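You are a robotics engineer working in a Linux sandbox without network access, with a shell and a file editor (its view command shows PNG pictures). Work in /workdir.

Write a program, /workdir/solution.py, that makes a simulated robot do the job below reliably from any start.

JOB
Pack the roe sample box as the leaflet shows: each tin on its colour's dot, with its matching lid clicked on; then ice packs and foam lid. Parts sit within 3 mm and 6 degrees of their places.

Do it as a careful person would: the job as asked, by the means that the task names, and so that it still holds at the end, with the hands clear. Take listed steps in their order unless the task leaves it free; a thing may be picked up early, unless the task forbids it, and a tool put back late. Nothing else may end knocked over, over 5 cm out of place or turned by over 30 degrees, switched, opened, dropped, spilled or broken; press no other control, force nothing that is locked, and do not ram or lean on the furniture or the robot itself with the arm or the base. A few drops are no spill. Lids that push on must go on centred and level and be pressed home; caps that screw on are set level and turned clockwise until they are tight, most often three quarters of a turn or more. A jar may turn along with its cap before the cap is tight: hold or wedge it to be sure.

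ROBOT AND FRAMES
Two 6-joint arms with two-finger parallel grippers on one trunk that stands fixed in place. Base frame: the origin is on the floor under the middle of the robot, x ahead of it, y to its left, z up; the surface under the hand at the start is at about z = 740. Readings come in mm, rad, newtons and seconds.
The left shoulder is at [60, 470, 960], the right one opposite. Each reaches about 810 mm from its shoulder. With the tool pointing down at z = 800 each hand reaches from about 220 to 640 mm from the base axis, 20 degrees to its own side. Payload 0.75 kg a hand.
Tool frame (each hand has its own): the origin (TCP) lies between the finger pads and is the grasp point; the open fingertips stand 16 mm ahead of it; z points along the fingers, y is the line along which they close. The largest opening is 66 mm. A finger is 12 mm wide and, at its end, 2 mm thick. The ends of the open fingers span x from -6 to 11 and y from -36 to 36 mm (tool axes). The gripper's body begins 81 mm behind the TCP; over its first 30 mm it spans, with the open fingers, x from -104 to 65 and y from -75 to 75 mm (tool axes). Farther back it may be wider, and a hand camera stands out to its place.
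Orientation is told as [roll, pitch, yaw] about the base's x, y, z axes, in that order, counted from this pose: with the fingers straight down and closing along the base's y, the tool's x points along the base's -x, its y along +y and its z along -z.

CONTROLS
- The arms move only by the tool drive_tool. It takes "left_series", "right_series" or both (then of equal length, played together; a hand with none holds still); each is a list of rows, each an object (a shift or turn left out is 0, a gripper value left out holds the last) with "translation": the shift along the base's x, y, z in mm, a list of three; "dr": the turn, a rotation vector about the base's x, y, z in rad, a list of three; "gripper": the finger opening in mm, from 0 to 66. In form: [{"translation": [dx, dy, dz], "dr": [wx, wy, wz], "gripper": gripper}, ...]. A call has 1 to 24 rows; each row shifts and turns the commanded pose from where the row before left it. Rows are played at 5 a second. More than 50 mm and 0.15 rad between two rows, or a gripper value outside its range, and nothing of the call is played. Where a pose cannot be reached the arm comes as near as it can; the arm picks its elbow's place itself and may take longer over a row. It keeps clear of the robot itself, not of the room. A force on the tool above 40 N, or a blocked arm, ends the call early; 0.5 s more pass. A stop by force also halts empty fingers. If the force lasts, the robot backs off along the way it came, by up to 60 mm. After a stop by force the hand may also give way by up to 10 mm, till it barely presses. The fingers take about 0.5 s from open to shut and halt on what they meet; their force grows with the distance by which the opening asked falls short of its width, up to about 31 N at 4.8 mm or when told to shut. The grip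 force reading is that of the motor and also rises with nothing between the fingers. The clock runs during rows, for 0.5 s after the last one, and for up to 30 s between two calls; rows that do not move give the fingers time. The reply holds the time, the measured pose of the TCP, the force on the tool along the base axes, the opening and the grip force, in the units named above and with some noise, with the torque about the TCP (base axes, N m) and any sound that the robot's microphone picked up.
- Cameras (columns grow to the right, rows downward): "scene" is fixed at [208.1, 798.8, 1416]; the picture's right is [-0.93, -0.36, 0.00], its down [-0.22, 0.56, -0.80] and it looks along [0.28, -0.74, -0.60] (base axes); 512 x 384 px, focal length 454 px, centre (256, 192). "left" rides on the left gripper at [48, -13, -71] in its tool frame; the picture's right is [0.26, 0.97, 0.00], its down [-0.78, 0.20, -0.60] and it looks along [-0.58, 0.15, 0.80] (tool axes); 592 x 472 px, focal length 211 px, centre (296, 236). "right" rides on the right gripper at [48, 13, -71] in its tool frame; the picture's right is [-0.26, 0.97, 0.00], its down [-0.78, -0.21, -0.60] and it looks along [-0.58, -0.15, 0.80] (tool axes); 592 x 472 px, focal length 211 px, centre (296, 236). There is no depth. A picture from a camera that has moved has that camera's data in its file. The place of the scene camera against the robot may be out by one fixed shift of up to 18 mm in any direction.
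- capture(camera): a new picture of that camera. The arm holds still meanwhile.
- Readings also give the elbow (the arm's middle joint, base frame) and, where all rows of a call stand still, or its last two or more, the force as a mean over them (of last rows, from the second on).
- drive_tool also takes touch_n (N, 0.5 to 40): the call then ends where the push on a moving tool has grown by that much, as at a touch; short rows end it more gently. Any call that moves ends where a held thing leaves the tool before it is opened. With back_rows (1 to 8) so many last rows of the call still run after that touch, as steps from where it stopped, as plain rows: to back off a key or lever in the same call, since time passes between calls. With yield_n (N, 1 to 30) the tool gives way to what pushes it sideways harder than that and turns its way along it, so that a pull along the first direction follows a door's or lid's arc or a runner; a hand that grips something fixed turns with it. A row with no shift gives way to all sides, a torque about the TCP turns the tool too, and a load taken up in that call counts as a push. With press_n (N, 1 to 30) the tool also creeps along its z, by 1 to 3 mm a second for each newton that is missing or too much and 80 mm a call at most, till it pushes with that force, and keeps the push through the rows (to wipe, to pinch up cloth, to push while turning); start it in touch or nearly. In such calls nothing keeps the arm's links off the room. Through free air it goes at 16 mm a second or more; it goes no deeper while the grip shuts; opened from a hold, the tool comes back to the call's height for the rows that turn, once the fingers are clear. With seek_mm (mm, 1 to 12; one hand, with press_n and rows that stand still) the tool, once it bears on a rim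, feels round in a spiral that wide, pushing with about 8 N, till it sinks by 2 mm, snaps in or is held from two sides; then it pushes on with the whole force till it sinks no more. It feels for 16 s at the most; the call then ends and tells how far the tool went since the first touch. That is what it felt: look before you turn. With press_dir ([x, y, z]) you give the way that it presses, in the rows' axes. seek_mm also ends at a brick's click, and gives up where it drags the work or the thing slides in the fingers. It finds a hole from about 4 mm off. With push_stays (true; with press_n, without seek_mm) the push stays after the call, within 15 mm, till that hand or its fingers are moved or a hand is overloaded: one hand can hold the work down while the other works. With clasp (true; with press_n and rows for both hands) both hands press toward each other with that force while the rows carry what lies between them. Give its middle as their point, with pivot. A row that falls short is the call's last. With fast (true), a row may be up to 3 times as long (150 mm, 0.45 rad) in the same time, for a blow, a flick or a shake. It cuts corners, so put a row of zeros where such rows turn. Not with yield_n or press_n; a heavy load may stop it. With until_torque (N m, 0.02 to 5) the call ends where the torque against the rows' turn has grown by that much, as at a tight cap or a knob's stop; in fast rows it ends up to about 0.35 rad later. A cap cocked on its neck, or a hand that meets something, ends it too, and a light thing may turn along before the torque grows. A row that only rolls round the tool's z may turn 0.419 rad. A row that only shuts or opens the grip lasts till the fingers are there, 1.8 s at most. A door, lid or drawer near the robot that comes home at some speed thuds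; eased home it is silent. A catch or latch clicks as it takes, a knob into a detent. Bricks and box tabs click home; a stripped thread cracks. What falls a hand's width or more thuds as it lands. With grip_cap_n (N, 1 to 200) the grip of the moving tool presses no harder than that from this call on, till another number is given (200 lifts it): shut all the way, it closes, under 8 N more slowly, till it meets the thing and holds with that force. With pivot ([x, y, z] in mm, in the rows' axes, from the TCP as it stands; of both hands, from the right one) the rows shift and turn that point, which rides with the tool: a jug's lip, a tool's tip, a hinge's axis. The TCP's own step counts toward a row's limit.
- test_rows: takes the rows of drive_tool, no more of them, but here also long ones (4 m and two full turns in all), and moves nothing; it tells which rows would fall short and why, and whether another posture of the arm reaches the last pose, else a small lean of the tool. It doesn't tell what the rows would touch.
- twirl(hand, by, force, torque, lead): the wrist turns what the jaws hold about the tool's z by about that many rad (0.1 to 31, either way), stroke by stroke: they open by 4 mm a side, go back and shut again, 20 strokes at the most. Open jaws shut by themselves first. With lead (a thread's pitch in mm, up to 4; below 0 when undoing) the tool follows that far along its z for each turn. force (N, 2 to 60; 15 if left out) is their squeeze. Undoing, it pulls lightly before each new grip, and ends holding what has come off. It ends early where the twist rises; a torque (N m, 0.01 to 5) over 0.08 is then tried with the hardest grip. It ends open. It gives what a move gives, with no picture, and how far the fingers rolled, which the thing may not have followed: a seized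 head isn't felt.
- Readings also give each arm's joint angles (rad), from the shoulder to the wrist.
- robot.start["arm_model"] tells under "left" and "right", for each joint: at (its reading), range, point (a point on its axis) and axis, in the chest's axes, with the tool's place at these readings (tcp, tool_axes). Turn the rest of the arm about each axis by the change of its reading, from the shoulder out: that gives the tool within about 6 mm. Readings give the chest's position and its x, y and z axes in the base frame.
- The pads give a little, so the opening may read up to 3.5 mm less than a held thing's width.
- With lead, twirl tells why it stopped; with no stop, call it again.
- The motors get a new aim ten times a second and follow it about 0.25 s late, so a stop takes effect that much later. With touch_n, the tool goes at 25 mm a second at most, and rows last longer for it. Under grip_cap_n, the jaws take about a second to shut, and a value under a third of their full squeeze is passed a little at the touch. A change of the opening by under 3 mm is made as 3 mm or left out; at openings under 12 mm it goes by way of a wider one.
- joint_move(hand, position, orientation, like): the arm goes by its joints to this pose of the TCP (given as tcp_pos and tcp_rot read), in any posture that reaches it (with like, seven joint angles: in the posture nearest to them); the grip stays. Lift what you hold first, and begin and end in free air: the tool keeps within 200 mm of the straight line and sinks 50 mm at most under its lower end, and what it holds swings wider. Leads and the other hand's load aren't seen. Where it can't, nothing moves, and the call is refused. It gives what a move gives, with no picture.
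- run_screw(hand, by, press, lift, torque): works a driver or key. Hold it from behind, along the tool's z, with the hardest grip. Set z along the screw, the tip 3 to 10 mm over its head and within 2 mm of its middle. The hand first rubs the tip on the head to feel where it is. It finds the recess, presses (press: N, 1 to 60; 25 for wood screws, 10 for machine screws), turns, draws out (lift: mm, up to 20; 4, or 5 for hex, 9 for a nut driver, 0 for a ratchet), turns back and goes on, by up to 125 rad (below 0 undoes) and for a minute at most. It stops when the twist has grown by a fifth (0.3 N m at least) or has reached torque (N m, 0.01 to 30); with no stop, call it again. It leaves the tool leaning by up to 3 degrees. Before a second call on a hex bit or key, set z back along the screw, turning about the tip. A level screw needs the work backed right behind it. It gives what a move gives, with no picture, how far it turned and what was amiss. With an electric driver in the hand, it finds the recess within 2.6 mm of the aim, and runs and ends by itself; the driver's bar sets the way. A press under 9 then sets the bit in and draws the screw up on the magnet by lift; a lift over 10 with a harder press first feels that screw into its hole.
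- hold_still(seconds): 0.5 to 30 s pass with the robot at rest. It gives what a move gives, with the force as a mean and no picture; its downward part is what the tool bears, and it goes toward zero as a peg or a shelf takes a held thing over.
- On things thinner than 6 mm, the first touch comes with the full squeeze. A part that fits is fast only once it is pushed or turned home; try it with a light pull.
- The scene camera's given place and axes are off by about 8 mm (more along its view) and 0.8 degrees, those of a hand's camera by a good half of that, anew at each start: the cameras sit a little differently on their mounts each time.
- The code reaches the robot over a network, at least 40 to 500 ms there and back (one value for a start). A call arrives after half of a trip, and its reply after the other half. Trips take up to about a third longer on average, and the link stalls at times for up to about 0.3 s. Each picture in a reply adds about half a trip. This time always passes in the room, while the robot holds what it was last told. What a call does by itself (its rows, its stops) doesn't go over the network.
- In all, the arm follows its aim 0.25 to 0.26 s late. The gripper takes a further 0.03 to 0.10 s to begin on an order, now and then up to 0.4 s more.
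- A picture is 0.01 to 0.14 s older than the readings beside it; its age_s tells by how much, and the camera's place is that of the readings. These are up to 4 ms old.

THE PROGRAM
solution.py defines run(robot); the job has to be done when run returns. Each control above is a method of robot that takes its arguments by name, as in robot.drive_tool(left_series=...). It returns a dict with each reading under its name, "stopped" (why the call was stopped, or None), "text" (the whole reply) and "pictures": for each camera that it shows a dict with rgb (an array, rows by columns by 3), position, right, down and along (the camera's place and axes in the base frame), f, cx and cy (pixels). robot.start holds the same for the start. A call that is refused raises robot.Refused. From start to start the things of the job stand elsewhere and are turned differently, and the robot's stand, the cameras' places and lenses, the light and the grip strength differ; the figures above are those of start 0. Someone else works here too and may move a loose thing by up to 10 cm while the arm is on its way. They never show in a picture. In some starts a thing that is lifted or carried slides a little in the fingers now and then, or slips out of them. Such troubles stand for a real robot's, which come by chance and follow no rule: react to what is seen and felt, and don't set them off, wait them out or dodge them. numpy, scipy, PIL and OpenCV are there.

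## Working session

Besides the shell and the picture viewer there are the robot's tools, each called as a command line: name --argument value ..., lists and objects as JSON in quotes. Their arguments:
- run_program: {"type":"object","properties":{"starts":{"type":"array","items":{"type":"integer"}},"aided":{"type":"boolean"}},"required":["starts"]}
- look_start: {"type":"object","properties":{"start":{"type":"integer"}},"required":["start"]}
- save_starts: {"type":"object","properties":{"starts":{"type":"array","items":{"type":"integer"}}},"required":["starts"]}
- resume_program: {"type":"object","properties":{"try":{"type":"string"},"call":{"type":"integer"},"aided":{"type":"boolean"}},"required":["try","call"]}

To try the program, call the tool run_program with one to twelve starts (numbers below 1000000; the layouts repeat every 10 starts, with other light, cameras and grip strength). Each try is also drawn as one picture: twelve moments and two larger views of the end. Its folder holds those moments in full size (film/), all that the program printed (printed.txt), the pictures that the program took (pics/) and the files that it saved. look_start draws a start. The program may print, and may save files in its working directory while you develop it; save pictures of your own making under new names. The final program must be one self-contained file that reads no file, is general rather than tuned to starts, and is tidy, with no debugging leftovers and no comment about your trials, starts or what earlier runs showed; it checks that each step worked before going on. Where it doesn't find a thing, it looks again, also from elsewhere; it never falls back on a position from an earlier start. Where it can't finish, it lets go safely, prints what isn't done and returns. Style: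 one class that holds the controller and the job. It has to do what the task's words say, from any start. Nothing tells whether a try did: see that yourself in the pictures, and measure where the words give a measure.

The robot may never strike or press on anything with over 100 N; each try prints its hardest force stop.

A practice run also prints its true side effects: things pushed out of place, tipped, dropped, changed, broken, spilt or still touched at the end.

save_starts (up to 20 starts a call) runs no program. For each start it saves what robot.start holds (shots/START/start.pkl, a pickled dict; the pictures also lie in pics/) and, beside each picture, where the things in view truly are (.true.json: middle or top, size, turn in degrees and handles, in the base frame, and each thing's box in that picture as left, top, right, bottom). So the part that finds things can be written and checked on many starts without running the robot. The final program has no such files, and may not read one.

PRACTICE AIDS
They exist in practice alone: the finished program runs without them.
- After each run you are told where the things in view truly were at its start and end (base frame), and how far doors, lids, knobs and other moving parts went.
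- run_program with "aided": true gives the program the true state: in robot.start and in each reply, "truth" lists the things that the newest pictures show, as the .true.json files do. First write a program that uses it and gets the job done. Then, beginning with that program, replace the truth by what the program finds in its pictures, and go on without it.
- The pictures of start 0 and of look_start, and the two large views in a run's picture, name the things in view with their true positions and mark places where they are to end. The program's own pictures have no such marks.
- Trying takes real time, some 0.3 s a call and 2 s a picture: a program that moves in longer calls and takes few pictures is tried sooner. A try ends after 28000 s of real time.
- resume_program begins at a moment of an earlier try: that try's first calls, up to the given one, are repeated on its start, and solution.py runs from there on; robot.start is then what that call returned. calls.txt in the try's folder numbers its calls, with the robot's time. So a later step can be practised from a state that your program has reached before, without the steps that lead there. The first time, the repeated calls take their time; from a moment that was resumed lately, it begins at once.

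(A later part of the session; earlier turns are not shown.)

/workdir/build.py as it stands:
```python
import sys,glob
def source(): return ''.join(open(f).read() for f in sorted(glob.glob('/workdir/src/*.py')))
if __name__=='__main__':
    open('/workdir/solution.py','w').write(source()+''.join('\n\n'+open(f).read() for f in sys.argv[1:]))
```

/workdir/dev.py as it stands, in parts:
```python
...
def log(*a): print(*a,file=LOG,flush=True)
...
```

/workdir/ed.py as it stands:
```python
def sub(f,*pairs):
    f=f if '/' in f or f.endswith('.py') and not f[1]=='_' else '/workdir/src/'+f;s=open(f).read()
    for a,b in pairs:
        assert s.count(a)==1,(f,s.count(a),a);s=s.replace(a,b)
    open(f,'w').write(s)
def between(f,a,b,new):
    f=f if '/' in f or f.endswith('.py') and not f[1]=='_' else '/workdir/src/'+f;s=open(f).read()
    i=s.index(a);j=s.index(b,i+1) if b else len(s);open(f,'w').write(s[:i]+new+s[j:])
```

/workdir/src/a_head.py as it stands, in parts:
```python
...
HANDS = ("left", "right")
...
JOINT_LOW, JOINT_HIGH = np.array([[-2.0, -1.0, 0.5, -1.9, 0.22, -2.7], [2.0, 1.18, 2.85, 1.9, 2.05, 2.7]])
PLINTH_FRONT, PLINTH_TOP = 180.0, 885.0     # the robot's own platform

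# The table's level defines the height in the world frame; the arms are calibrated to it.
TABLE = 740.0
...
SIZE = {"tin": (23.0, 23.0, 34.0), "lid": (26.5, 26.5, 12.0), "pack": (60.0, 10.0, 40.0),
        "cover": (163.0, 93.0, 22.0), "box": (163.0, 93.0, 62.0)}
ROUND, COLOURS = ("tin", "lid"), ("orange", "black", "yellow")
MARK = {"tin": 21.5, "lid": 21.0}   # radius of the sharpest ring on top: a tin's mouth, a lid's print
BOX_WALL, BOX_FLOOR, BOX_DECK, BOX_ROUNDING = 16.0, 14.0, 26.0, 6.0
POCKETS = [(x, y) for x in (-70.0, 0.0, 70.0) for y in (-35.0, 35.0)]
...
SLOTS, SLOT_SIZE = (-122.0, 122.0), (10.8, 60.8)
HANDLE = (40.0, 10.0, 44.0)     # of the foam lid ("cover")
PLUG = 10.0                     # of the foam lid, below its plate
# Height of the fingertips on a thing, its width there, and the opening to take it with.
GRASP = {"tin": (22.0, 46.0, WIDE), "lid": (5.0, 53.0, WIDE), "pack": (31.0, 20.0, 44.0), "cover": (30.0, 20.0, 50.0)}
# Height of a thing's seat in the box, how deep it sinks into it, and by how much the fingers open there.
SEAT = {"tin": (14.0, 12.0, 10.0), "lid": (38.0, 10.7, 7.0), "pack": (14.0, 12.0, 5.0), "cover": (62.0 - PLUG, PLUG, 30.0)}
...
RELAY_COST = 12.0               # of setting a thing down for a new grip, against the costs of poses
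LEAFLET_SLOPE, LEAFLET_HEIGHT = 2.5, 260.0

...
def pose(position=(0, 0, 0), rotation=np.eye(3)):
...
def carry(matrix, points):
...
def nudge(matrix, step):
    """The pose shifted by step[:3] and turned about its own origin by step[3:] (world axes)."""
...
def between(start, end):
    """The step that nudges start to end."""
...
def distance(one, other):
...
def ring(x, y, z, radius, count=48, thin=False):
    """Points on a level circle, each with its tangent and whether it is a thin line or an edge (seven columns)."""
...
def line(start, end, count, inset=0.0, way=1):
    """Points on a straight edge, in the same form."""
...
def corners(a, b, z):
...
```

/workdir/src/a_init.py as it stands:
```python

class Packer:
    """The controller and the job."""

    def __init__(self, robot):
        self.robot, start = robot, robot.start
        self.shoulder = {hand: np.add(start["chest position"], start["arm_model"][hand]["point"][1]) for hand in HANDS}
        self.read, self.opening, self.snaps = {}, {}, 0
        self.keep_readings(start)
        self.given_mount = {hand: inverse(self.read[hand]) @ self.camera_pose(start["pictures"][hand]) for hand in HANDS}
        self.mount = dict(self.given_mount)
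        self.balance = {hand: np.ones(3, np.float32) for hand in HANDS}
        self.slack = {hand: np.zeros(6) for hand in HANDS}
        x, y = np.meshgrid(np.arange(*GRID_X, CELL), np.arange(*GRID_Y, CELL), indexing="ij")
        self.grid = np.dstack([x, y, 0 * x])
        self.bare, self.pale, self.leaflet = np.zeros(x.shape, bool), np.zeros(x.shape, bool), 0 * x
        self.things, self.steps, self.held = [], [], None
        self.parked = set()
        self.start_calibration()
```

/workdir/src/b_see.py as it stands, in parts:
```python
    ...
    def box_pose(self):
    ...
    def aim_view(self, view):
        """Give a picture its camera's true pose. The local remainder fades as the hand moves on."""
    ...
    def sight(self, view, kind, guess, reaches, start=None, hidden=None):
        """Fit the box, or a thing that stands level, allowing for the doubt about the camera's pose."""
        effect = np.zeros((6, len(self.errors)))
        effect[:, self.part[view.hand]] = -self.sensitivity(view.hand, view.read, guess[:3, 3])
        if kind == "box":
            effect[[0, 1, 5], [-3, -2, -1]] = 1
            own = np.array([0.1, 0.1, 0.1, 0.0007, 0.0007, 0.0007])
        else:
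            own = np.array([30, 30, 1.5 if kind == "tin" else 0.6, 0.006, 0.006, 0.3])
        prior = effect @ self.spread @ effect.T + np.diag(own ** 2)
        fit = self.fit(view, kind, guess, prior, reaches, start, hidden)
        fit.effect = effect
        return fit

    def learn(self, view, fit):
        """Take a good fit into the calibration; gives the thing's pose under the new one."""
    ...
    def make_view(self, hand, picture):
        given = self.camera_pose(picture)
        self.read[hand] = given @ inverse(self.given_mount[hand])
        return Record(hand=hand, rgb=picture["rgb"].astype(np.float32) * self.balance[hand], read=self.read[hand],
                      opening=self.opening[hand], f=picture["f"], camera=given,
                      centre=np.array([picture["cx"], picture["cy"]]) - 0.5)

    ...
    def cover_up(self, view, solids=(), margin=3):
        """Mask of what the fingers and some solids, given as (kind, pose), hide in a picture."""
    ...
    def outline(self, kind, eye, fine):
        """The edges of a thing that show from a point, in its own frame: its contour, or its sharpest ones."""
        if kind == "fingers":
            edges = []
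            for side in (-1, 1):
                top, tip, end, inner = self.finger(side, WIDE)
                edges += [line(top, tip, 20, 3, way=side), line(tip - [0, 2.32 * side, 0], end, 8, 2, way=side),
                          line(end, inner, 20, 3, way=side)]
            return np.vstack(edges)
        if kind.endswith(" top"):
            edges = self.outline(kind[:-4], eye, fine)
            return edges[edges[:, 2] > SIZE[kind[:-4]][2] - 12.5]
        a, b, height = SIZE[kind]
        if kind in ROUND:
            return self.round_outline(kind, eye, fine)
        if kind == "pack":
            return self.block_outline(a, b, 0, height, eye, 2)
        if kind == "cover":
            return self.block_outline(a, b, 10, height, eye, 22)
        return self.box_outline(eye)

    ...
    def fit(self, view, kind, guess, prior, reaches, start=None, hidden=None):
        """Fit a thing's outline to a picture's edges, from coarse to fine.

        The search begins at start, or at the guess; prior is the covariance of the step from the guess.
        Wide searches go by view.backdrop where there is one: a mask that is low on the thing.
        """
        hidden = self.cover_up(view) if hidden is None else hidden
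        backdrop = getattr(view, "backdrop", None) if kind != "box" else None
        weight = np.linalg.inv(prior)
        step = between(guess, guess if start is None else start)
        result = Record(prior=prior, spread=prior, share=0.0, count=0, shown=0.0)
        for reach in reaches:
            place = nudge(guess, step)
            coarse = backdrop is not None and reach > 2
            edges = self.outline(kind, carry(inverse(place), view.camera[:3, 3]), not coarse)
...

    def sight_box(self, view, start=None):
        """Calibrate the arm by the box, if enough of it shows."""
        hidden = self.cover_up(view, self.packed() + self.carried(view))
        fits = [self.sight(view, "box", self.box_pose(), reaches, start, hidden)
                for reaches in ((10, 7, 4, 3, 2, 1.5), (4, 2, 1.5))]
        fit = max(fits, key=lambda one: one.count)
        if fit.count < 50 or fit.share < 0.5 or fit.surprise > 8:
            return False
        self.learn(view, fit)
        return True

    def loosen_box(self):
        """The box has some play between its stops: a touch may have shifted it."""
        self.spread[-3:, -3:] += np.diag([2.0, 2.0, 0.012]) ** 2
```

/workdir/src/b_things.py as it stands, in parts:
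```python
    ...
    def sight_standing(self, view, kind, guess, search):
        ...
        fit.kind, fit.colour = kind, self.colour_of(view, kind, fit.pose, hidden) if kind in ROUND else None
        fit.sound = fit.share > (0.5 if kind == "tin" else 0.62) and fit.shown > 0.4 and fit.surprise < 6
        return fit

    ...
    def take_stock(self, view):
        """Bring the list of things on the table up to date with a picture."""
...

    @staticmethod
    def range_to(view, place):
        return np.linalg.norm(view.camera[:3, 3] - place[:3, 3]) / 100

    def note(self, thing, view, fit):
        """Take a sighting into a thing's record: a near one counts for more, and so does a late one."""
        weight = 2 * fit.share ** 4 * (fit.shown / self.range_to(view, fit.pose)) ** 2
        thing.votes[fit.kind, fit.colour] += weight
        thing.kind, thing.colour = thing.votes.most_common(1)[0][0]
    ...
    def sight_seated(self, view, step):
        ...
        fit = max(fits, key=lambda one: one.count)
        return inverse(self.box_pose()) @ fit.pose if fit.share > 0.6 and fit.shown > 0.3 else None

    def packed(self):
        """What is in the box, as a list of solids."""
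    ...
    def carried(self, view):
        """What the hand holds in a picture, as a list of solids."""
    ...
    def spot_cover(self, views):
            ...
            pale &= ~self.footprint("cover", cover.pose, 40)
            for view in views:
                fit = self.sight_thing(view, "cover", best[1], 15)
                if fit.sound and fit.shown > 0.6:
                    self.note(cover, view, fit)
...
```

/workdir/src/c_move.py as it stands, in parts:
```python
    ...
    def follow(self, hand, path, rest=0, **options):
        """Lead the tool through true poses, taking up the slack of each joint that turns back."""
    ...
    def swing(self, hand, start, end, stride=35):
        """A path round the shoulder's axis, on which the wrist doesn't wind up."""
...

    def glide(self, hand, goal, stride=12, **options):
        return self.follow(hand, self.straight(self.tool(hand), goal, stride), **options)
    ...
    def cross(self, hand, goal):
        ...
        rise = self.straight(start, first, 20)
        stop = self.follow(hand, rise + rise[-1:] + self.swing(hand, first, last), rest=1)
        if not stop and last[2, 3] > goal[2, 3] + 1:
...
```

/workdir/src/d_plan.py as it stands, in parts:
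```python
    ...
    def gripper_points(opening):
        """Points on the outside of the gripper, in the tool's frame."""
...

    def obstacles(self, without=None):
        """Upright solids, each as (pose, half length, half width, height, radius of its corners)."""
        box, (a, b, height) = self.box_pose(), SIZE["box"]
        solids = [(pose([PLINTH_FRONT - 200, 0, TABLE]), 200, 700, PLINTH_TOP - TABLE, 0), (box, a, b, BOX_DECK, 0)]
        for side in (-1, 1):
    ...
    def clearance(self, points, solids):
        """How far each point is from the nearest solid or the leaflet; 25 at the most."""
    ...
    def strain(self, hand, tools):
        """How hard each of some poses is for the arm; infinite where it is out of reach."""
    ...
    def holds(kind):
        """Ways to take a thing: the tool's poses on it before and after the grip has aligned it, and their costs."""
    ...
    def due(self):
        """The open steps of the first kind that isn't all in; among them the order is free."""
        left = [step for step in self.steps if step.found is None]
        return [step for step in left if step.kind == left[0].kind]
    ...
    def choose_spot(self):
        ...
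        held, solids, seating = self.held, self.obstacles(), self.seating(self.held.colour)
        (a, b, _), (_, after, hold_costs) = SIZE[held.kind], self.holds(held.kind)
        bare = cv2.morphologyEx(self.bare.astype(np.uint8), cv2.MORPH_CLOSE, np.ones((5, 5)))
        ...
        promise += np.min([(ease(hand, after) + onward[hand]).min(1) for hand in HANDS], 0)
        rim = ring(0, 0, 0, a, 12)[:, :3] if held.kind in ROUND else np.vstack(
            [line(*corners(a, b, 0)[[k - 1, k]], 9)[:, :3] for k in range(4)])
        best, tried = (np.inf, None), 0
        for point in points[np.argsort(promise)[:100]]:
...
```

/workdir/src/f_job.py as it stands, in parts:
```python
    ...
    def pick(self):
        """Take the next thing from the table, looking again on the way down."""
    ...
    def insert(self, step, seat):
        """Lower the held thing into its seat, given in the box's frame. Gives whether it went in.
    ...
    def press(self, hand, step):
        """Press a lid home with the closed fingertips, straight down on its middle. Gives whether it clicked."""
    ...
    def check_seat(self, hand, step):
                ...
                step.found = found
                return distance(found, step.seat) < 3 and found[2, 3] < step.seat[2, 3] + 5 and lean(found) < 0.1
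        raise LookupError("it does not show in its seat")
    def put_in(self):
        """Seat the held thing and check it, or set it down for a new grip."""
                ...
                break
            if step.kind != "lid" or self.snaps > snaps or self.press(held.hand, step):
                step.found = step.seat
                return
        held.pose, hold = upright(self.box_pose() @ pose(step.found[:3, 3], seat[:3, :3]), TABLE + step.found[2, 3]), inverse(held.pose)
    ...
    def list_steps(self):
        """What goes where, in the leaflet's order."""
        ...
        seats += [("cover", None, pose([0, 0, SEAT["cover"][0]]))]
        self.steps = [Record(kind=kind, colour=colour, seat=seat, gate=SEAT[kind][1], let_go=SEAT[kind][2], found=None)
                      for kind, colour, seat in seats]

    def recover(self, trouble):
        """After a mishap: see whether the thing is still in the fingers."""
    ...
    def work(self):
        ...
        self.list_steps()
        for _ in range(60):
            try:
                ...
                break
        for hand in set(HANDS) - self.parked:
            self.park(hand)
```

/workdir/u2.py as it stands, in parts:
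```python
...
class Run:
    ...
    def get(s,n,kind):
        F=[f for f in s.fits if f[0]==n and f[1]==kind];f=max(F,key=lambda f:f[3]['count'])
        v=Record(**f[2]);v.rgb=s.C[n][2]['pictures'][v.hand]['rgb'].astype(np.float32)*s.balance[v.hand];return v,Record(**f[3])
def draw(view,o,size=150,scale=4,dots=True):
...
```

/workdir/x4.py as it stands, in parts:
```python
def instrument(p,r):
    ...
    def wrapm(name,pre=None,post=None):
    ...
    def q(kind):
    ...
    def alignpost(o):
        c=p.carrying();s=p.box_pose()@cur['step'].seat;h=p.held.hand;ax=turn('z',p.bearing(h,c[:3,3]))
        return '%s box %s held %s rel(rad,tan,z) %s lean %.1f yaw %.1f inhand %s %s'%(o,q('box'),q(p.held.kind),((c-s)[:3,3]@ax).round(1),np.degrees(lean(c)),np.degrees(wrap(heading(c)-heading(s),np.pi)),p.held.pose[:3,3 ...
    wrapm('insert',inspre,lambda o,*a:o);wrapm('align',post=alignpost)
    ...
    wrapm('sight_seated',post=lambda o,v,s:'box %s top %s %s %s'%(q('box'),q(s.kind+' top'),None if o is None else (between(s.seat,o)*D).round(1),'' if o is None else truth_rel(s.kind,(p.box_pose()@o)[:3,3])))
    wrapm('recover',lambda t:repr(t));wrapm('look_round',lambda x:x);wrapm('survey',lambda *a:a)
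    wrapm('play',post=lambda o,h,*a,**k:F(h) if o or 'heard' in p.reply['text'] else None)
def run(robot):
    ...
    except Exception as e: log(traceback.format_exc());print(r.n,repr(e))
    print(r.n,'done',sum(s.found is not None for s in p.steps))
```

View /workdir/v/a.png

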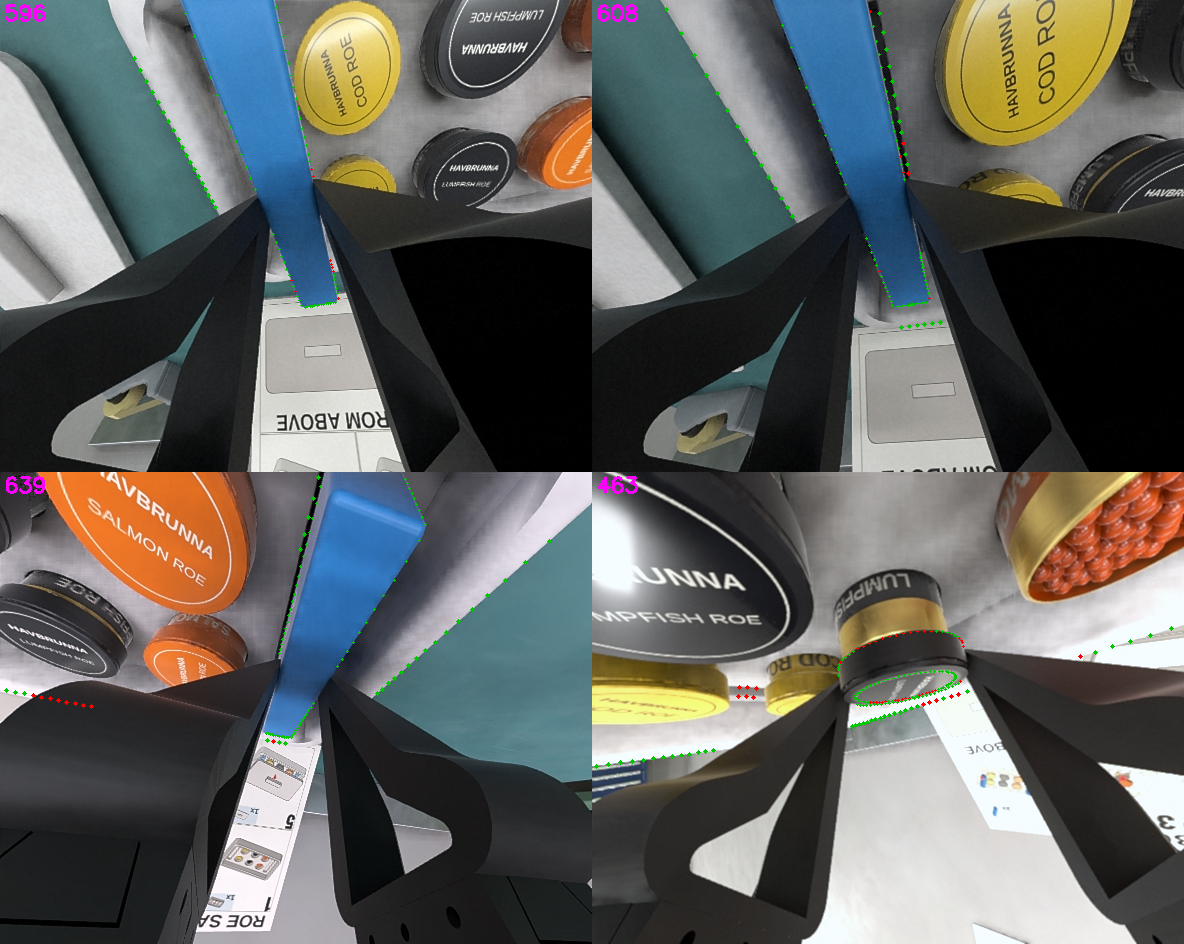

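```bash
cd /workdir && cat > /tmp/e.py <<'E'
from ed import *
sub('a_head.py',("HANDLE = (40.0, 10.0, 44.0) ","HANDLE = (50.0, 13.0, 44.0) "),('"cover": (30.0, 20.0, 50.0)','"cover": (30.0, 25.0, 56.0)'),
("LEAFLET_SLOPE,","PATIENCE = 10                   # goes at one step\nLEAFLET_SLOPE,"))
sub('b_see.py',('''        if kind == "box":
            effect[[0, 1, 5], [-3, -2, -1]] = 1
            own = np.array([0.1, 0.1, 0.1, 0.0007, 0.0007, 0.0007])
''','''        if kind in ("box", "contents"):
            effect[[0, 1, 5], [-3, -2, -1]] = 1
            own = np.array([0.1, 0.1, 0.1, 0.0007, 0.0007, 0.0007]) * (1 if kind == "box" else 7)
'''),('''        if kind.endswith(" top"):''','''        if kind == "contents":
            tops = {tuple(step.seat[:2, 3]): step for step in self.steps if step.done and step.kind in ROUND}
            return np.vstack([ring(*carry(step.seat, [0, 0, SIZE[step.kind][2]]), MARK[step.kind], thin=step.kind == "lid")
                              for step in tops.values()])
        if kind.endswith(" top"):'''),
('''backdrop = getattr(view, "backdrop", None) if kind != "box" else None''','''backdrop = view.backdrop'''),
('''opening=self.opening[hand], f=picture["f"], camera=given,''','''opening=self.opening[hand], f=picture["f"], camera=given, backdrop=None,'''))
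between('b_see.py','    def sight_box(','    def loosen_box','''    def sight_box(self, view, start=None):
        """Calibrate the arm by the box and by the tins in it. Gives whether enough of them showed."""
        hand = self.carried(view)
        marks, seen = [("box", hand + self.packed())], False
        if any(step.done for step in self.steps):
            marks.insert(0, ("contents", hand + [solid for solid in self.packed() if solid[0] not in ROUND]))
        for kind, solids in marks:
            hidden = self.cover_up(view, solids)
            fits = [self.sight(view, kind, self.box_pose(), reaches, start, hidden)
                    for reaches in ((10, 7, 4, 3, 2, 1.5), (4, 2, 1.5))]
            fit = max(fits, key=lambda one: one.count)
            if fit.count >= (20 if self.steps else 50) and fit.share > 0.5 and fit.surprise < 8:
                self.learn(view, fit)
                seen = True
        return seen

''')
sub('b_things.py',('''fit.shown > 0.4 and fit.surprise < 6''','''fit.shown > least and fit.surprise < 6'''),
('''        fit.sound = ''','''        least = 0.2 if kind == "cover" else 0.4
        fit.sound = '''),("fit.share > 0.6 and fit.shown > 0.3 else","fit.share > 0.6 and fit.count > 24 else"))
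sub('d_plan.py',("if step.found is None]","if not step.done]"))
sub('e_survey.py',('''        for view in views:
            self.aim_view(view)
            self.take_stock(view)''','''        self.bare[:] = self.pale[:] = False
        for view in views:
            self.aim_view(view)
            self.take_stock(view)'''))
sub('c_move.py',('''        stop = self.follow(hand, rise + rise[-1:] + self.swing(hand, first, last), rest=1)''','''        stop = self.follow(hand, rise + rise[-1:] + self.detour(hand, self.swing(hand, first, last)), rest=1)'''),
('''    def glide(''','''    def detour(self, hand, path):
        """The path, bent up and toward the robot if it comes near the leaflet."""
        points, solids = self.gripper_points(self.opening[hand]), self.obstacles()[:1]
        if self.held and self.held.hand == hand:
            points = np.vstack([points, carry(self.held.pose, self.rim(self.held.kind))])
        bulge = np.sin(np.linspace(0, np.pi, len(path) + 1))[1:] ** 0.7
        paths = [np.array([pose([-back * b, 0, back * b / 2]) @ tool for b, tool in zip(bulge, path)]) for back in (0, 40, 80)]

        def risk(tools):
            gaps = self.clearance(np.vstack([carry(tool, points) for tool in tools]), solids).reshape(len(tools), -1).min(1)
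            return (np.maximum(20 - gaps, 0) ** 2).sum() + 400 * np.isinf(self.strain(hand, tools)).sum()

        return list(min(paths, key=risk))

    def glide('''))
sub('c_move.py',("solids = self.gripper_points(self.opening[hand]), self.obstacles()[:1]","solids = self.gripper_points(self.opening[hand]), [PLINTH]"),
("np.sin(np.linspace(0, np.pi, len(path) + 1))[1:] ** 0.7","abs(np.sin(np.linspace(0, np.pi, len(path) + 1)))[1:] ** 0.7"))
sub('d_plan.py',("solids = [(pose([PLINTH_FRONT - 200, 0, TABLE]), 200, 700, PLINTH_TOP - TABLE, 0), (box, a, b, BOX_DECK, 0)]","solids = [PLINTH, (box, a, b, BOX_DECK, 0)]"),
('''        rim = ring(0, 0, 0, a, 12)[:, :3] if held.kind in ROUND else np.vstack(
            [line(*corners(a, b, 0)[[k - 1, k]], 9)[:, :3] for k in range(4)])
        best, tried = (np.inf, None), 0''','''        best, tried, rim = (np.inf, None), 0, self.rim(held.kind)'''),
("(a, b, _), (_, after, hold_costs) = SIZE[held.kind], self.holds(held.kind)","(_, b, _), (_, after, hold_costs) = SIZE[held.kind], self.holds(held.kind)"),
('''    def obstacles(''','''    @staticmethod
    def rim(kind):
        """Points round a thing's underside."""
        a, b, _ = SIZE[kind]
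        edges = [ring(0, 0, 0, a, 12)] if kind in ROUND else [line(*corners(a, b, 0)[[k - 1, k]], 9) for k in range(4)]
        return np.vstack(edges)[:, :3]

    def obstacles('''))
sub('a_head.py',("PLINTH_FRONT, PLINTH_TOP = 180.0, 885.0     # the robot's own platform\n",""),
('''class Packer:''','''PLINTH = (pose([-20, 0, TABLE]), 200, 700, 145, 0)      # the robot's own platform, as an obstacle


class Packer:'''))
sub('f_job.py',("let_go=SEAT[kind][2], found=None)\n","let_go=SEAT[kind][2],\n                             found=None, done=False)\n"),
("distance(found, step.seat) < 3 and found[2, 3] < step.seat[2, 3] + 5 and","distance(found, step.seat) < 4.5 and found[2, 3] < step.seat[2, 3] + 6 and"),
('''            if step.kind != "lid" or self.snaps > snaps or self.press(held.hand, step):
                step.found = step.seat
''','''            if step.kind != "lid" or self.press(held.hand, step) or self.snaps > snaps:
                step.found, step.done = step.seat, True
'''))
between('f_job.py','        for _ in range(60):','        for hand in set(HANDS) - self.parked','''        goes = Counter()
        while self.due():
            done = sum(step.done for step in self.steps)
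            goes[done] += 1
            if goes[done] > PATIENCE:
                raise LookupError("it failed too often")
            try:
                if self.held is None:
                    self.pick()
                self.put_in()
            except RuntimeError as trouble:
                self.recover(trouble)
''')
sub('x4.py',("s.found is not None for","s.done for"),("'%s box %s held %s rel","'%s box %s cont %s held %s rel"),("%(o,q('box'),q(p.held.kind)","%(o,q('box'),q('contents'),q(p.held.kind)"),
("""    wrapm('recover',""","""    wrapm('detour',post=lambda o,h,pa:'%.0f'%max(distance(a,b) for a,b in zip(o,pa)) if max(distance(a,b) for a,b in zip(o,pa))>1 else None)
    wrapm('recover',"""))
sub('u2.py',("v=Record(**f[2]);","v=Record(**f[2]);v.backdrop=None;"))
E
python3 /tmp/e.py && grep -n "PLINTH" src/*.py && python3 build.py dev.py x4.py && cat > u7.py <<'E'
from u2 import *
import re
d=sys.argv[1];R=Run(d);p=R.p;p.spread0=p.spread*0.01;p.dots={k:'x' for k in POCKETS};p.list_steps();cur=None;out=[]
for l in open('runs/%s/log.txt'%d):
    m=re.match(r'(\d+) insert (tin|lid|pack) \[(.*)\]',l)
    if m: xy=np.array(m[3].split(),float);cur=[s for s in p.steps if s.kind==m[2] and abs(s.seat[:2,3]-xy).max()<1][0]
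    if 'sight_seated' in l: cur.done=True;cur.found=cur.seat
    m=re.match(r'(\d+)\s+align',l)
    if m and cur.kind!='tin':
        n=int(m[1]);v,b=R.get(n,'box');hv,h=R.get(n,cur.kind);p.box_found=nudge(b.pose,-b.step);p.spread=p.spread0.copy();p.errors*=0
        hid=p.cover_up(v,[(cur.kind,h.pose)]+[s for s in p.packed() if s[0] not in ROUND]);f=p.fit(v,'contents',p.box_found,b.prior+np.diag(np.square([.7,.7,.7,.005,.005,.005])),(4,2,1.5),None,hid)
        at=cur.seat[:3,3];out.append(np.r_[b.count,f.share,f.count,carry(f.pose,at)-carry(b.pose,at)])
o=np.array(out);print(o[::3].round(1));print(o.mean(0),o.std(0))
E
OMP_NUM_THREADS=1 python3 u7.py 015_start0
```

```text
Traceback (most recent call last):
  File "/tmp/e.py", line 75, in <module>
    sub('a_head.py',("PLINTH_FRONT, PLINTH_TOP = 180.0, 885.0     # the robot's own platform\n",""),
    ~~~^^^^^^^^^^^^^^^^^^^^^^^^^^^^^^^^^^^^^^^^^^^^^^^^^^^^^^^^^^^^^^^^^^^^^^^^^^^^^^^^^^^^^^^^^^^^^
  File "/workdir/ed.py", line 4, in sub
    assert s.count(a)==1,(f,s.count(a),a);s=s.replace(a,b)
           ^^^^^^^^^^^^^
AssertionError: ('/workdir/src/a_head.py', 0, 'class Packer:')
python3.13: can't open file '/workdir/u7.py': [Errno 2] No such file or directory
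```

```bash
cd /workdir && python3 - <<'E'
s=open('/tmp/e.py').read()
i=s.index("sub('a_head.py',(\"PLINTH_FRONT");j=s.index("sub('f_job.py',(\"let_go=SEAT")
open('/tmp/e2.py','w').write("from ed import *\n"+s[j:])
from ed import *
sub('a_head.py',("PLINTH_FRONT, PLINTH_TOP = 180.0, 885.0     # the robot's own platform\n",""))
print(repr(open('src/a_head.py').read()[-60:]),repr(open('src/a_init.py').read()[:40]))
open('src/a_head.py','a').write('''

PLINTH = (pose([-20, 0, TABLE]), 200, 700, 145, 0)      # the robot's own platform, as an obstacle
''')
E
PYTHONPATH=. python3 /tmp/e2.py && grep -n "PLINTH" src/*.py && python3 build.py dev.py x4.py && cat > u7.py <<'E'
from u2 import *
import re
d=sys.argv[1];R=Run(d);p=R.p;p.spread0=p.spread*0.01;p.dots={k:'x' for k in POCKETS};p.list_steps();cur=None;out=[]
for l in open('runs/%s/log.txt'%d):
    m=re.match(r'(\d+) insert (tin|lid|pack) \[(.*)\]',l)
    if m: xy=np.array(m[3].split(),float);cur=[s for s in p.steps if s.kind==m[2] and abs(s.seat[:2,3]-xy).max()<1][0]
    if 'sight_seated' in l: cur.done=True;cur.found=cur.seat
    m=re.match(r'(\d+)\s+align',l)
    if m and cur.kind!='tin':
        n=int(m[1]);v,b=R.get(n,'box');hv,h=R.get(n,cur.kind);p.box_found=nudge(b.pose,-b.step);p.spread=p.spread0.copy();p.errors*=0
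        hid=p.cover_up(v,[(cur.kind,h.pose)]+[s for s in p.packed() if s[0] not in ROUND]);f=p.fit(v,'contents',p.box_found,b.prior+np.diag(np.square([.7,.7,.7,.005,.005,.005])),(4,2,1.5),None,hid)
        at=cur.seat[:3,3];out.append(np.r_[b.count,f.share,f.count,carry(f.pose,at)-carry(b.pose,at)])
o=np.array(out);print(o[::3].round(1));print(o.mean(0),o.std(0))
E
OMP_NUM_THREADS=1 python3 u7.py 015_start0
```

```text
'y([[a, b, z], [-a, b, z], [-a, -b, z], [a, -b, z]], float)\n\n' '\nclass Packer:\n    """The controller and'
src/a_head.py:127:PLINTH = (pose([-20, 0, TABLE]), 200, 700, 145, 0)      # the robot's own platform, as an obstacle
src/c_move.py:59:        points, solids = self.gripper_points(self.opening[hand]), [PLINTH]
src/d_plan.py:28:        solids = [PLINTH, (box, a, b, BOX_DECK, 0)]
[[ 53.    0.6  75.   -0.2  -0.6   1.1]
 [ 43.    0.3   9.    0.   -0.5  -0.1]
 [ 58.    0.8 129.    0.6  -0.5   0.2]
 [ 92.    0.7  74.   -0.4  -0.7   1.3]
 [ 59.    0.8 153.    0.8  -0.7  -0.2]
 [ 62.    0.7  62.    0.2   0.1   0.5]
 [ 37.    0.8  70.   -0.1  -0.1   0.8]
 [112.    0.7  66.    0.9  -0.1   0.4]
 [ 19.    0.7 108.    0.8   0.5   0.9]
 [ 22.    0.6  47.    1.2   1.   -0.1]
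 [ 30.    0.7 100.   -0.4  -0.1   1.3]]
[56.    0.73 80.73  0.25 -0.2   0.64] [29.03  0.11 28.32  0.47  0.44  0.52]
```

```bash
cd /workdir && python3 -c "
from ed import *
sub('a_head.py',('\"lid\": 21.0}   #','\"lid\": 21.15}  #'))" && python3 build.py dev.py x4.py && python3 -c "import ast;ast.parse(open('solution.py').read())"
```

```text
(no output)
```

run_program --starts '[1,2,5,6,9,3]' --aided true

```text
start 1: the program ran to its end; ended at 1072 s after 769 calls; force stops 1, the hardest at 40 N; side effects: none; picture: runs/016_start1/film.png
truly, at the start (base frame, mm): orange roe tin middle [572.0, 336.0, 757.0], turned 36.0 degrees; orange roe tin middle [504.0, 60.0, 757.0], turned 20.0 degrees; black roe tin middle [404.0, 102.0, 757.0], turned 63.0 degrees; black roe tin middle [649.0, 134.0, 757.0], turned 110.0 degrees; yellow roe tin middle [462.0, 242.0, 757.0], turned 40.0 degrees; yellow roe tin middle [296.0, -46.0, 757.0], turned -145.0 degrees; small ice pack middle [323.0, -147.0, 760.0], turned -169.0 degrees; small ice pack middle [317.0, -228.0, 760.0], turned -26.0 degrees; foam box lid middle [447.0, -585.0, 762.0], turned 19.0 degrees; orange tin lid middle [274.0, 302.0, 746.0], turned 173.0 degrees; orange tin lid middle [727.0, 253.0, 746.0], turned -35.0 degrees; black tin lid middle [312.0, 210.0, 746.0], turned 11.0 degrees; black tin lid middle [301.0, 88.0, 746.0], turned -60.0 degrees; yellow tin lid middle [477.0, 371.0, 746.0], turned 169.0 degrees; yellow tin lid middle [546.0, 170.0, 746.0], turned 146.0 degrees; foam sample box middle [495.0, -150.0, 771.0], turned -90.0 degrees
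truly, at the end (base frame, mm): black roe tin middle [530.0, -150.0, 771.0], turned 79.0 degrees; yellow roe tin middle [530.0, -221.0, 771.0], turned -20.0 degrees; small ice pack middle [494.0, -272.0, 774.0], turned -180.0 degrees; small ice pack middle [494.0, -29.0, 774.0], turned -180.0 degrees; foam box lid middle [497.0, -161.0, 821.0], turned 91.0 degrees; orange tin lid middle [460.0, -80.0, 785.0], turned -97.0 degrees; orange tin lid middle [530.0, -81.0, 784.0], turned -64.0 degrees; black tin lid middle [460.0, -150.0, 784.0], turned 41.0 degrees; black tin lid middle [530.0, -150.0, 784.0], turned -91.0 degrees; yellow tin lid middle [530.0, -221.0, 785.0], turned 95.0 degrees; yellow tin lid middle [460.0, -221.0, 784.0], turned 85.0 degrees; foam sample box middle [495.0, -151.0, 771.0], turned -90.0 degrees
769 done 15

start 2: the program ran to its end; ended at 1215 s after 876 calls; force stops 0; side effects: rb cover broken; picture: runs/016_start2/film.png
truly, at the start (base frame, mm): orange roe tin middle [620.0, 255.0, 757.0], turned -94.0 degrees; orange roe tin middle [541.0, 172.0, 757.0], turned -134.0 degrees; black roe tin middle [466.0, 371.0, 757.0], turned -11.0 degrees; black roe tin middle [698.0, 242.0, 757.0], turned 52.0 degrees; yellow roe tin middle [534.0, 282.0, 757.0], turned 138.0 degrees; yellow roe tin middle [447.0, 177.0, 757.0], turned 24.0 degrees; small ice pack middle [308.0, -111.0, 760.0], turned -74.0 degrees; small ice pack middle [401.0, -167.0, 760.0], turned 112.0 degrees; foam box lid middle [482.0, -496.0, 762.0], turned -146.0 degrees; orange tin lid middle [364.0, 310.0, 746.0], turned -122.0 degrees; orange tin lid middle [383.0, 23.0, 746.0], turned -105.0 degrees; black tin lid middle [639.0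, 405.0, 746.0], turned -14.0 degrees; black tin lid middle [330.0, 143.0, 746.0], turned 87.0 degrees; yellow tin lid middle [447.0, 465.0, 746.0], turned -172.0 degrees; yellow tin lid middle [448.0, 265.0, 746.0], turned -86.0 degrees; foam sample box middle [545.0, -50.0, 771.0], turned -90.0 degrees
truly, at the end (base frame, mm): foam box lid middle [545.0, -49.0, 817.0], turned 90.0 degrees; tape dispenser middle [890.0, -550.0, 776.0], turned -84.0 degrees
876 LookupError('none was found within reach')
876 done 14

start 5: the program ran to its end; ended at 1083 s after 761 calls; force stops 0; side effects: rb cover is still touched; rb cover does not stay where it was left; picture: runs/016_start5/film.png
truly, at the start (base frame, mm): orange roe tin middle [554.0, 190.0, 757.0], turned -128.0 degrees; orange roe tin middle [552.0, 105.0, 757.0], turned 6.0 degrees; black roe tin middle [715.0, 213.0, 757.0], turned 118.0 degrees; black roe tin middle [633.0, 108.0, 757.0], turned -57.0 degrees; yellow roe tin middle [638.0, 297.0, 757.0], turned -99.0 degrees; yellow roe tin middle [553.0, 304.0, 757.0], turned -24.0 degrees; small ice pack middle [318.0, -94.0, 760.0], turned -83.0 degrees; small ice pack middle [397.0, -162.0, 760.0], turned 93.0 degrees; foam box lid middle [510.0, -538.0, 762.0], turned 159.0 degrees; orange tin lid middle [338.0, 179.0, 746.0], turned 107.0 degrees; orange tin lid middle [458.0, 73.0, 746.0], turned -51.0 degrees; black tin lid middle [446.0, 325.0, 746.0], turned 176.0 degrees; black tin lid middle [333.0, 31.0, 746.0], turned -32.0 degrees; yellow tin lid middle [355.0, 309.0, 746.0], turned -107.0 degrees; yellow tin lid middle [443.0, 161.0, 746.0], turned -14.0 degrees; foam sample box middle [545.0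, -150.0, 771.0], turned -90.0 degrees
truly, at the end (base frame, mm): black roe tin middle [582.0, -149.0, 771.0], turned 103.0 degrees; yellow roe tin middle [583.0, -219.0, 771.0], turned -52.0 degrees; small ice pack middle [547.0, -271.0, 774.0], turned 179.0 degrees; small ice pack middle [546.0, -27.0, 774.0], turned 0.0 degrees; foam box lid middle [551.0, -153.0, 845.0], turned -90.0 degrees; orange tin lid middle [512.0, -80.0, 784.0], turned -62.0 degrees; black tin lid middle [582.0, -149.0, 784.0], turned 117.0 degrees; black tin lid middle [512.0, -149.0, 784.0], turned -62.0 degrees; yellow tin lid middle [583.0, -219.0, 785.0], turned -122.0 degrees; yellow tin lid middle [512.0, -219.0, 784.0], turned -73.0 degrees; foam sample box middle [547.0, -149.0, 771.0], turned -90.0 degrees; leaflet middle [848.0, -147.0, 873.0], turned -84.0 degrees
761 ValueError('matmul: Input operand 1 has a mismatch in its core dimension 0, with gufunc signature (n?,k),(k,m?)->(n?,m?) (size 4 is different from 1)')
761 done 14

start 6: the program ran to its end; ended at 598 s after 358 calls; force stops 0; side effects: none; picture: runs/016_start6/film.png
truly, at the start (base frame, mm): orange roe tin middle [352.0, 313.0, 757.0], turned 54.0 degrees; orange roe tin middle [463.0, 479.0, 757.0], turned -164.0 degrees; black roe tin middle [505.0, 383.0, 757.0], turned -14.0 degrees; black roe tin middle [645.0, 216.0, 757.0], turned -13.0 degrees; yellow roe tin middle [617.0, 328.0, 757.0], turned 94.0 degrees; yellow roe tin middle [551.0, 197.0, 757.0], turned -143.0 degrees; small ice pack middle [376.0, -35.0, 760.0], turned 170.0 degrees; small ice pack middle [378.0, -162.0, 760.0], turned -107.0 degrees; foam box lid middle [536.0, -350.0, 762.0],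 turned 5.0 degrees; orange tin lid middle [397.0, 49.0, 746.0], turned 47.0 degrees; orange tin lid middle [388.0, 156.0, 746.0], turned 31.0 degrees; black tin lid middle [591.0, 417.0, 746.0], turned -34.0 degrees; black tin lid middle [481.0, 294.0, 746.0], turned 150.0 degrees; yellow tin lid middle [344.0, 466.0, 746.0], turned 43.0 degrees; yellow tin lid middle [746.0, 256.0, 746.0], turned -66.0 degrees; foam sample box middle [545.0, -50.0, 771.0], turned -90.0 degrees
truly, at the end (base frame, mm): orange roe tin middle [581.0, 23.0, 771.0], turned -35.0 degrees; orange roe tin middle [512.0, 22.0, 771.0], turned 136.0 degrees; black roe tin middle [582.0, -48.0, 771.0], turned -136.0 degrees; black roe tin middle [645.0, 216.0, 757.0], turned -13.0 degrees; yellow roe tin middle [611.0, 303.0, 757.0], turned 93.0 degrees; yellow roe tin middle [551.0, 197.0, 757.0], turned -143.0 degrees; small ice pack middle [376.0, -35.0, 760.0], turned 170.0 degrees; small ice pack middle [378.0, -162.0, 760.0], turned -107.0 degrees; foam box lid middle [536.0, -350.0, 762.0], turned 5.0 degrees; orange tin lid middle [397.0, 49.0, 746.0], turned 47.0 degrees; orange tin lid middle [388.0, 156.0, 746.0], turned 31.0 degrees; black tin lid middle [591.0, 417.0, 746.0], turned -34.0 degrees; black tin lid middle [481.0, 294.0, 746.0], turned 150.0 degrees; yellow tin lid middle [344.0, 466.0, 746.0], turned 43.0 degrees; yellow tin lid middle [746.0, 256.0, 746.0], turned -66.0 degrees; marker pen middle [900.0, 450.0, 749.0], turned -102.0 degrees
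358 LookupError('it failed too often')
358 done 3

start 9: the program ran to its end; ended at 1150 s after 794 calls; force stops 1, the hardest at 42 N; side effects: none; picture: runs/016_start9/film.png
truly, at the start (base frame, mm): orange roe tin middle [435.0, 111.0, 757.0], turned -158.0 degrees; orange roe tin middle [637.0, 232.0, 757.0], turned -116.0 degrees; black roe tin middle [699.0, 350.0, 757.0], turned -59.0 degrees; black roe tin middle [603.0, 98.0, 757.0], turned 178.0 degrees; yellow roe tin middle [423.0, 319.0, 757.0], turned 157.0 degrees; yellow roe tin middle [675.0, 75.0, 757.0], turned -161.0 degrees; small ice pack middle [361.0, -97.0, 760.0], turned -166.0 degrees; small ice pack middle [365.0, -285.0, 760.0], turned -159.0 degrees; foam box lid middle [527.0, -529.0, 762.0], turned 162.0 degrees; orange tin lid middle [354.0, 3.0, 746.0], turned -60.0 degrees; orange tin lid middle [361.0, 200.0, 746.0], turned 10.0 degrees; black tin lid middle [457.0, 230.0, 746.0], turned -132.0 degrees; black tin lid middle [341.0, 84.0, 746.0], turned -5.0 degrees; yellow tin lid middle [338.0, 348.0, 746.0], turned -58.0 degrees; yellow tin lid middle [521.0, 85.0, 746.0], turned 0.0 degrees; foam sample box middle [545.0, -150.0, 771.0], turned -90.0 degrees
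truly, at the end (base frame, mm): black roe tin middle [581.0, -149.0, 771.0], turned -102.0 degrees; yellow roe tin middle [580.0, -219.0, 771.0], turned 125.0 degrees; small ice pack middle [546.0, -27.0, 774.0], turned -180.0 degrees; foam box lid middle [546.0, -154.0, 821.0], turned -92.0 degrees; orange tin lid middle [511.0, -79.0, 784.0], turned -105.0 degrees; orange tin lid middle [581.0, -79.0, 785.0], turned -20.0 degrees; black tin lid middle [511.0, -148.0, 784.0], turned 168.0 degrees; black tin lid middle [581.0, -149.0, 784.0], turned -34.0 degrees; yellow tin lid middle [580.0, -219.0, 784.0], turned -179.0 degrees; yellow tin lid middle [510.0, -219.0, 785.0], turned -58.0 degrees
794 done 15

start 3: the program ran to its end; ended at 986 s after 661 calls; force stops 1, the hardest at 41 N; side effects: none; picture: runs/016_start3/film.png
truly, at the start (base frame, mm): orange roe tin middle [567.0, 360.0, 757.0], turned -89.0 degrees; orange roe tin middle [643.0, 422.0, 757.0], turned -177.0 degrees; black roe tin middle [495.0, 331.0, 757.0], turned 146.0 degrees; black roe tin middle [731.0, 272.0, 757.0], turned -8.0 degrees; yellow roe tin middle [564.0, 471.0, 757.0], turned 108.0 degrees; yellow roe tin middle [301.0, 168.0, 757.0], turned -118.0 degrees; small ice pack middle [275.0, -104.0, 760.0], turned 105.0 degrees; small ice pack middle [623.0, 6.0, 760.0], turned -85.0 degrees; foam box lid middle [458.0, -408.0, 762.0], turned -131.0 degrees; orange tin lid middle [310.0, 293.0, 746.0], turned 178.0 degrees; orange tin lid middle [329.0, 63.0, 746.0], turned 107.0 degrees; black tin lid middle [350.0, 421.0, 746.0], turned -12.0 degrees; black tin lid middle [400.0, 239.0, 746.0], turned -98.0 degrees; yellow tin lid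 middle [488.0, 207.0, 746.0], turned 84.0 degrees; yellow tin lid middle [403.0, 339.0, 746.0], turned -21.0 degrees; foam sample box middle [495.0, 0.0, 771.0], turned -90.0 degrees
truly, at the end (base frame, mm): orange roe tin middle [458.0, 71.0, 771.0], turned -105.0 degrees; small ice pack middle [493.0, -122.0, 774.0], turned 0.0 degrees; small ice pack middle [623.0, 6.0, 760.0], turned -85.0 degrees; foam box lid middle [458.0, -408.0, 762.0], turned -131.0 degrees; orange tin lid middle [529.0, 70.0, 784.0], turned -123.0 degrees; orange tin lid middle [458.0, 71.0, 784.0], turned 121.0 degrees; black tin lid middle [528.0, -1.0, 785.0], turned -133.0 degrees; black tin lid middle [458.0, 1.0, 784.0], turned -98.0 degrees; yellow tin lid middle [528.0, -71.0, 785.0], turned 128.0 degrees; yellow tin lid middle [458.0, -69.0, 784.0], turned 41.0 degrees; tape dispenser middle [840.0, -500.0, 776.0], turned -84.0 degrees
661 LookupError('none was found within reach')
661 done 13
```

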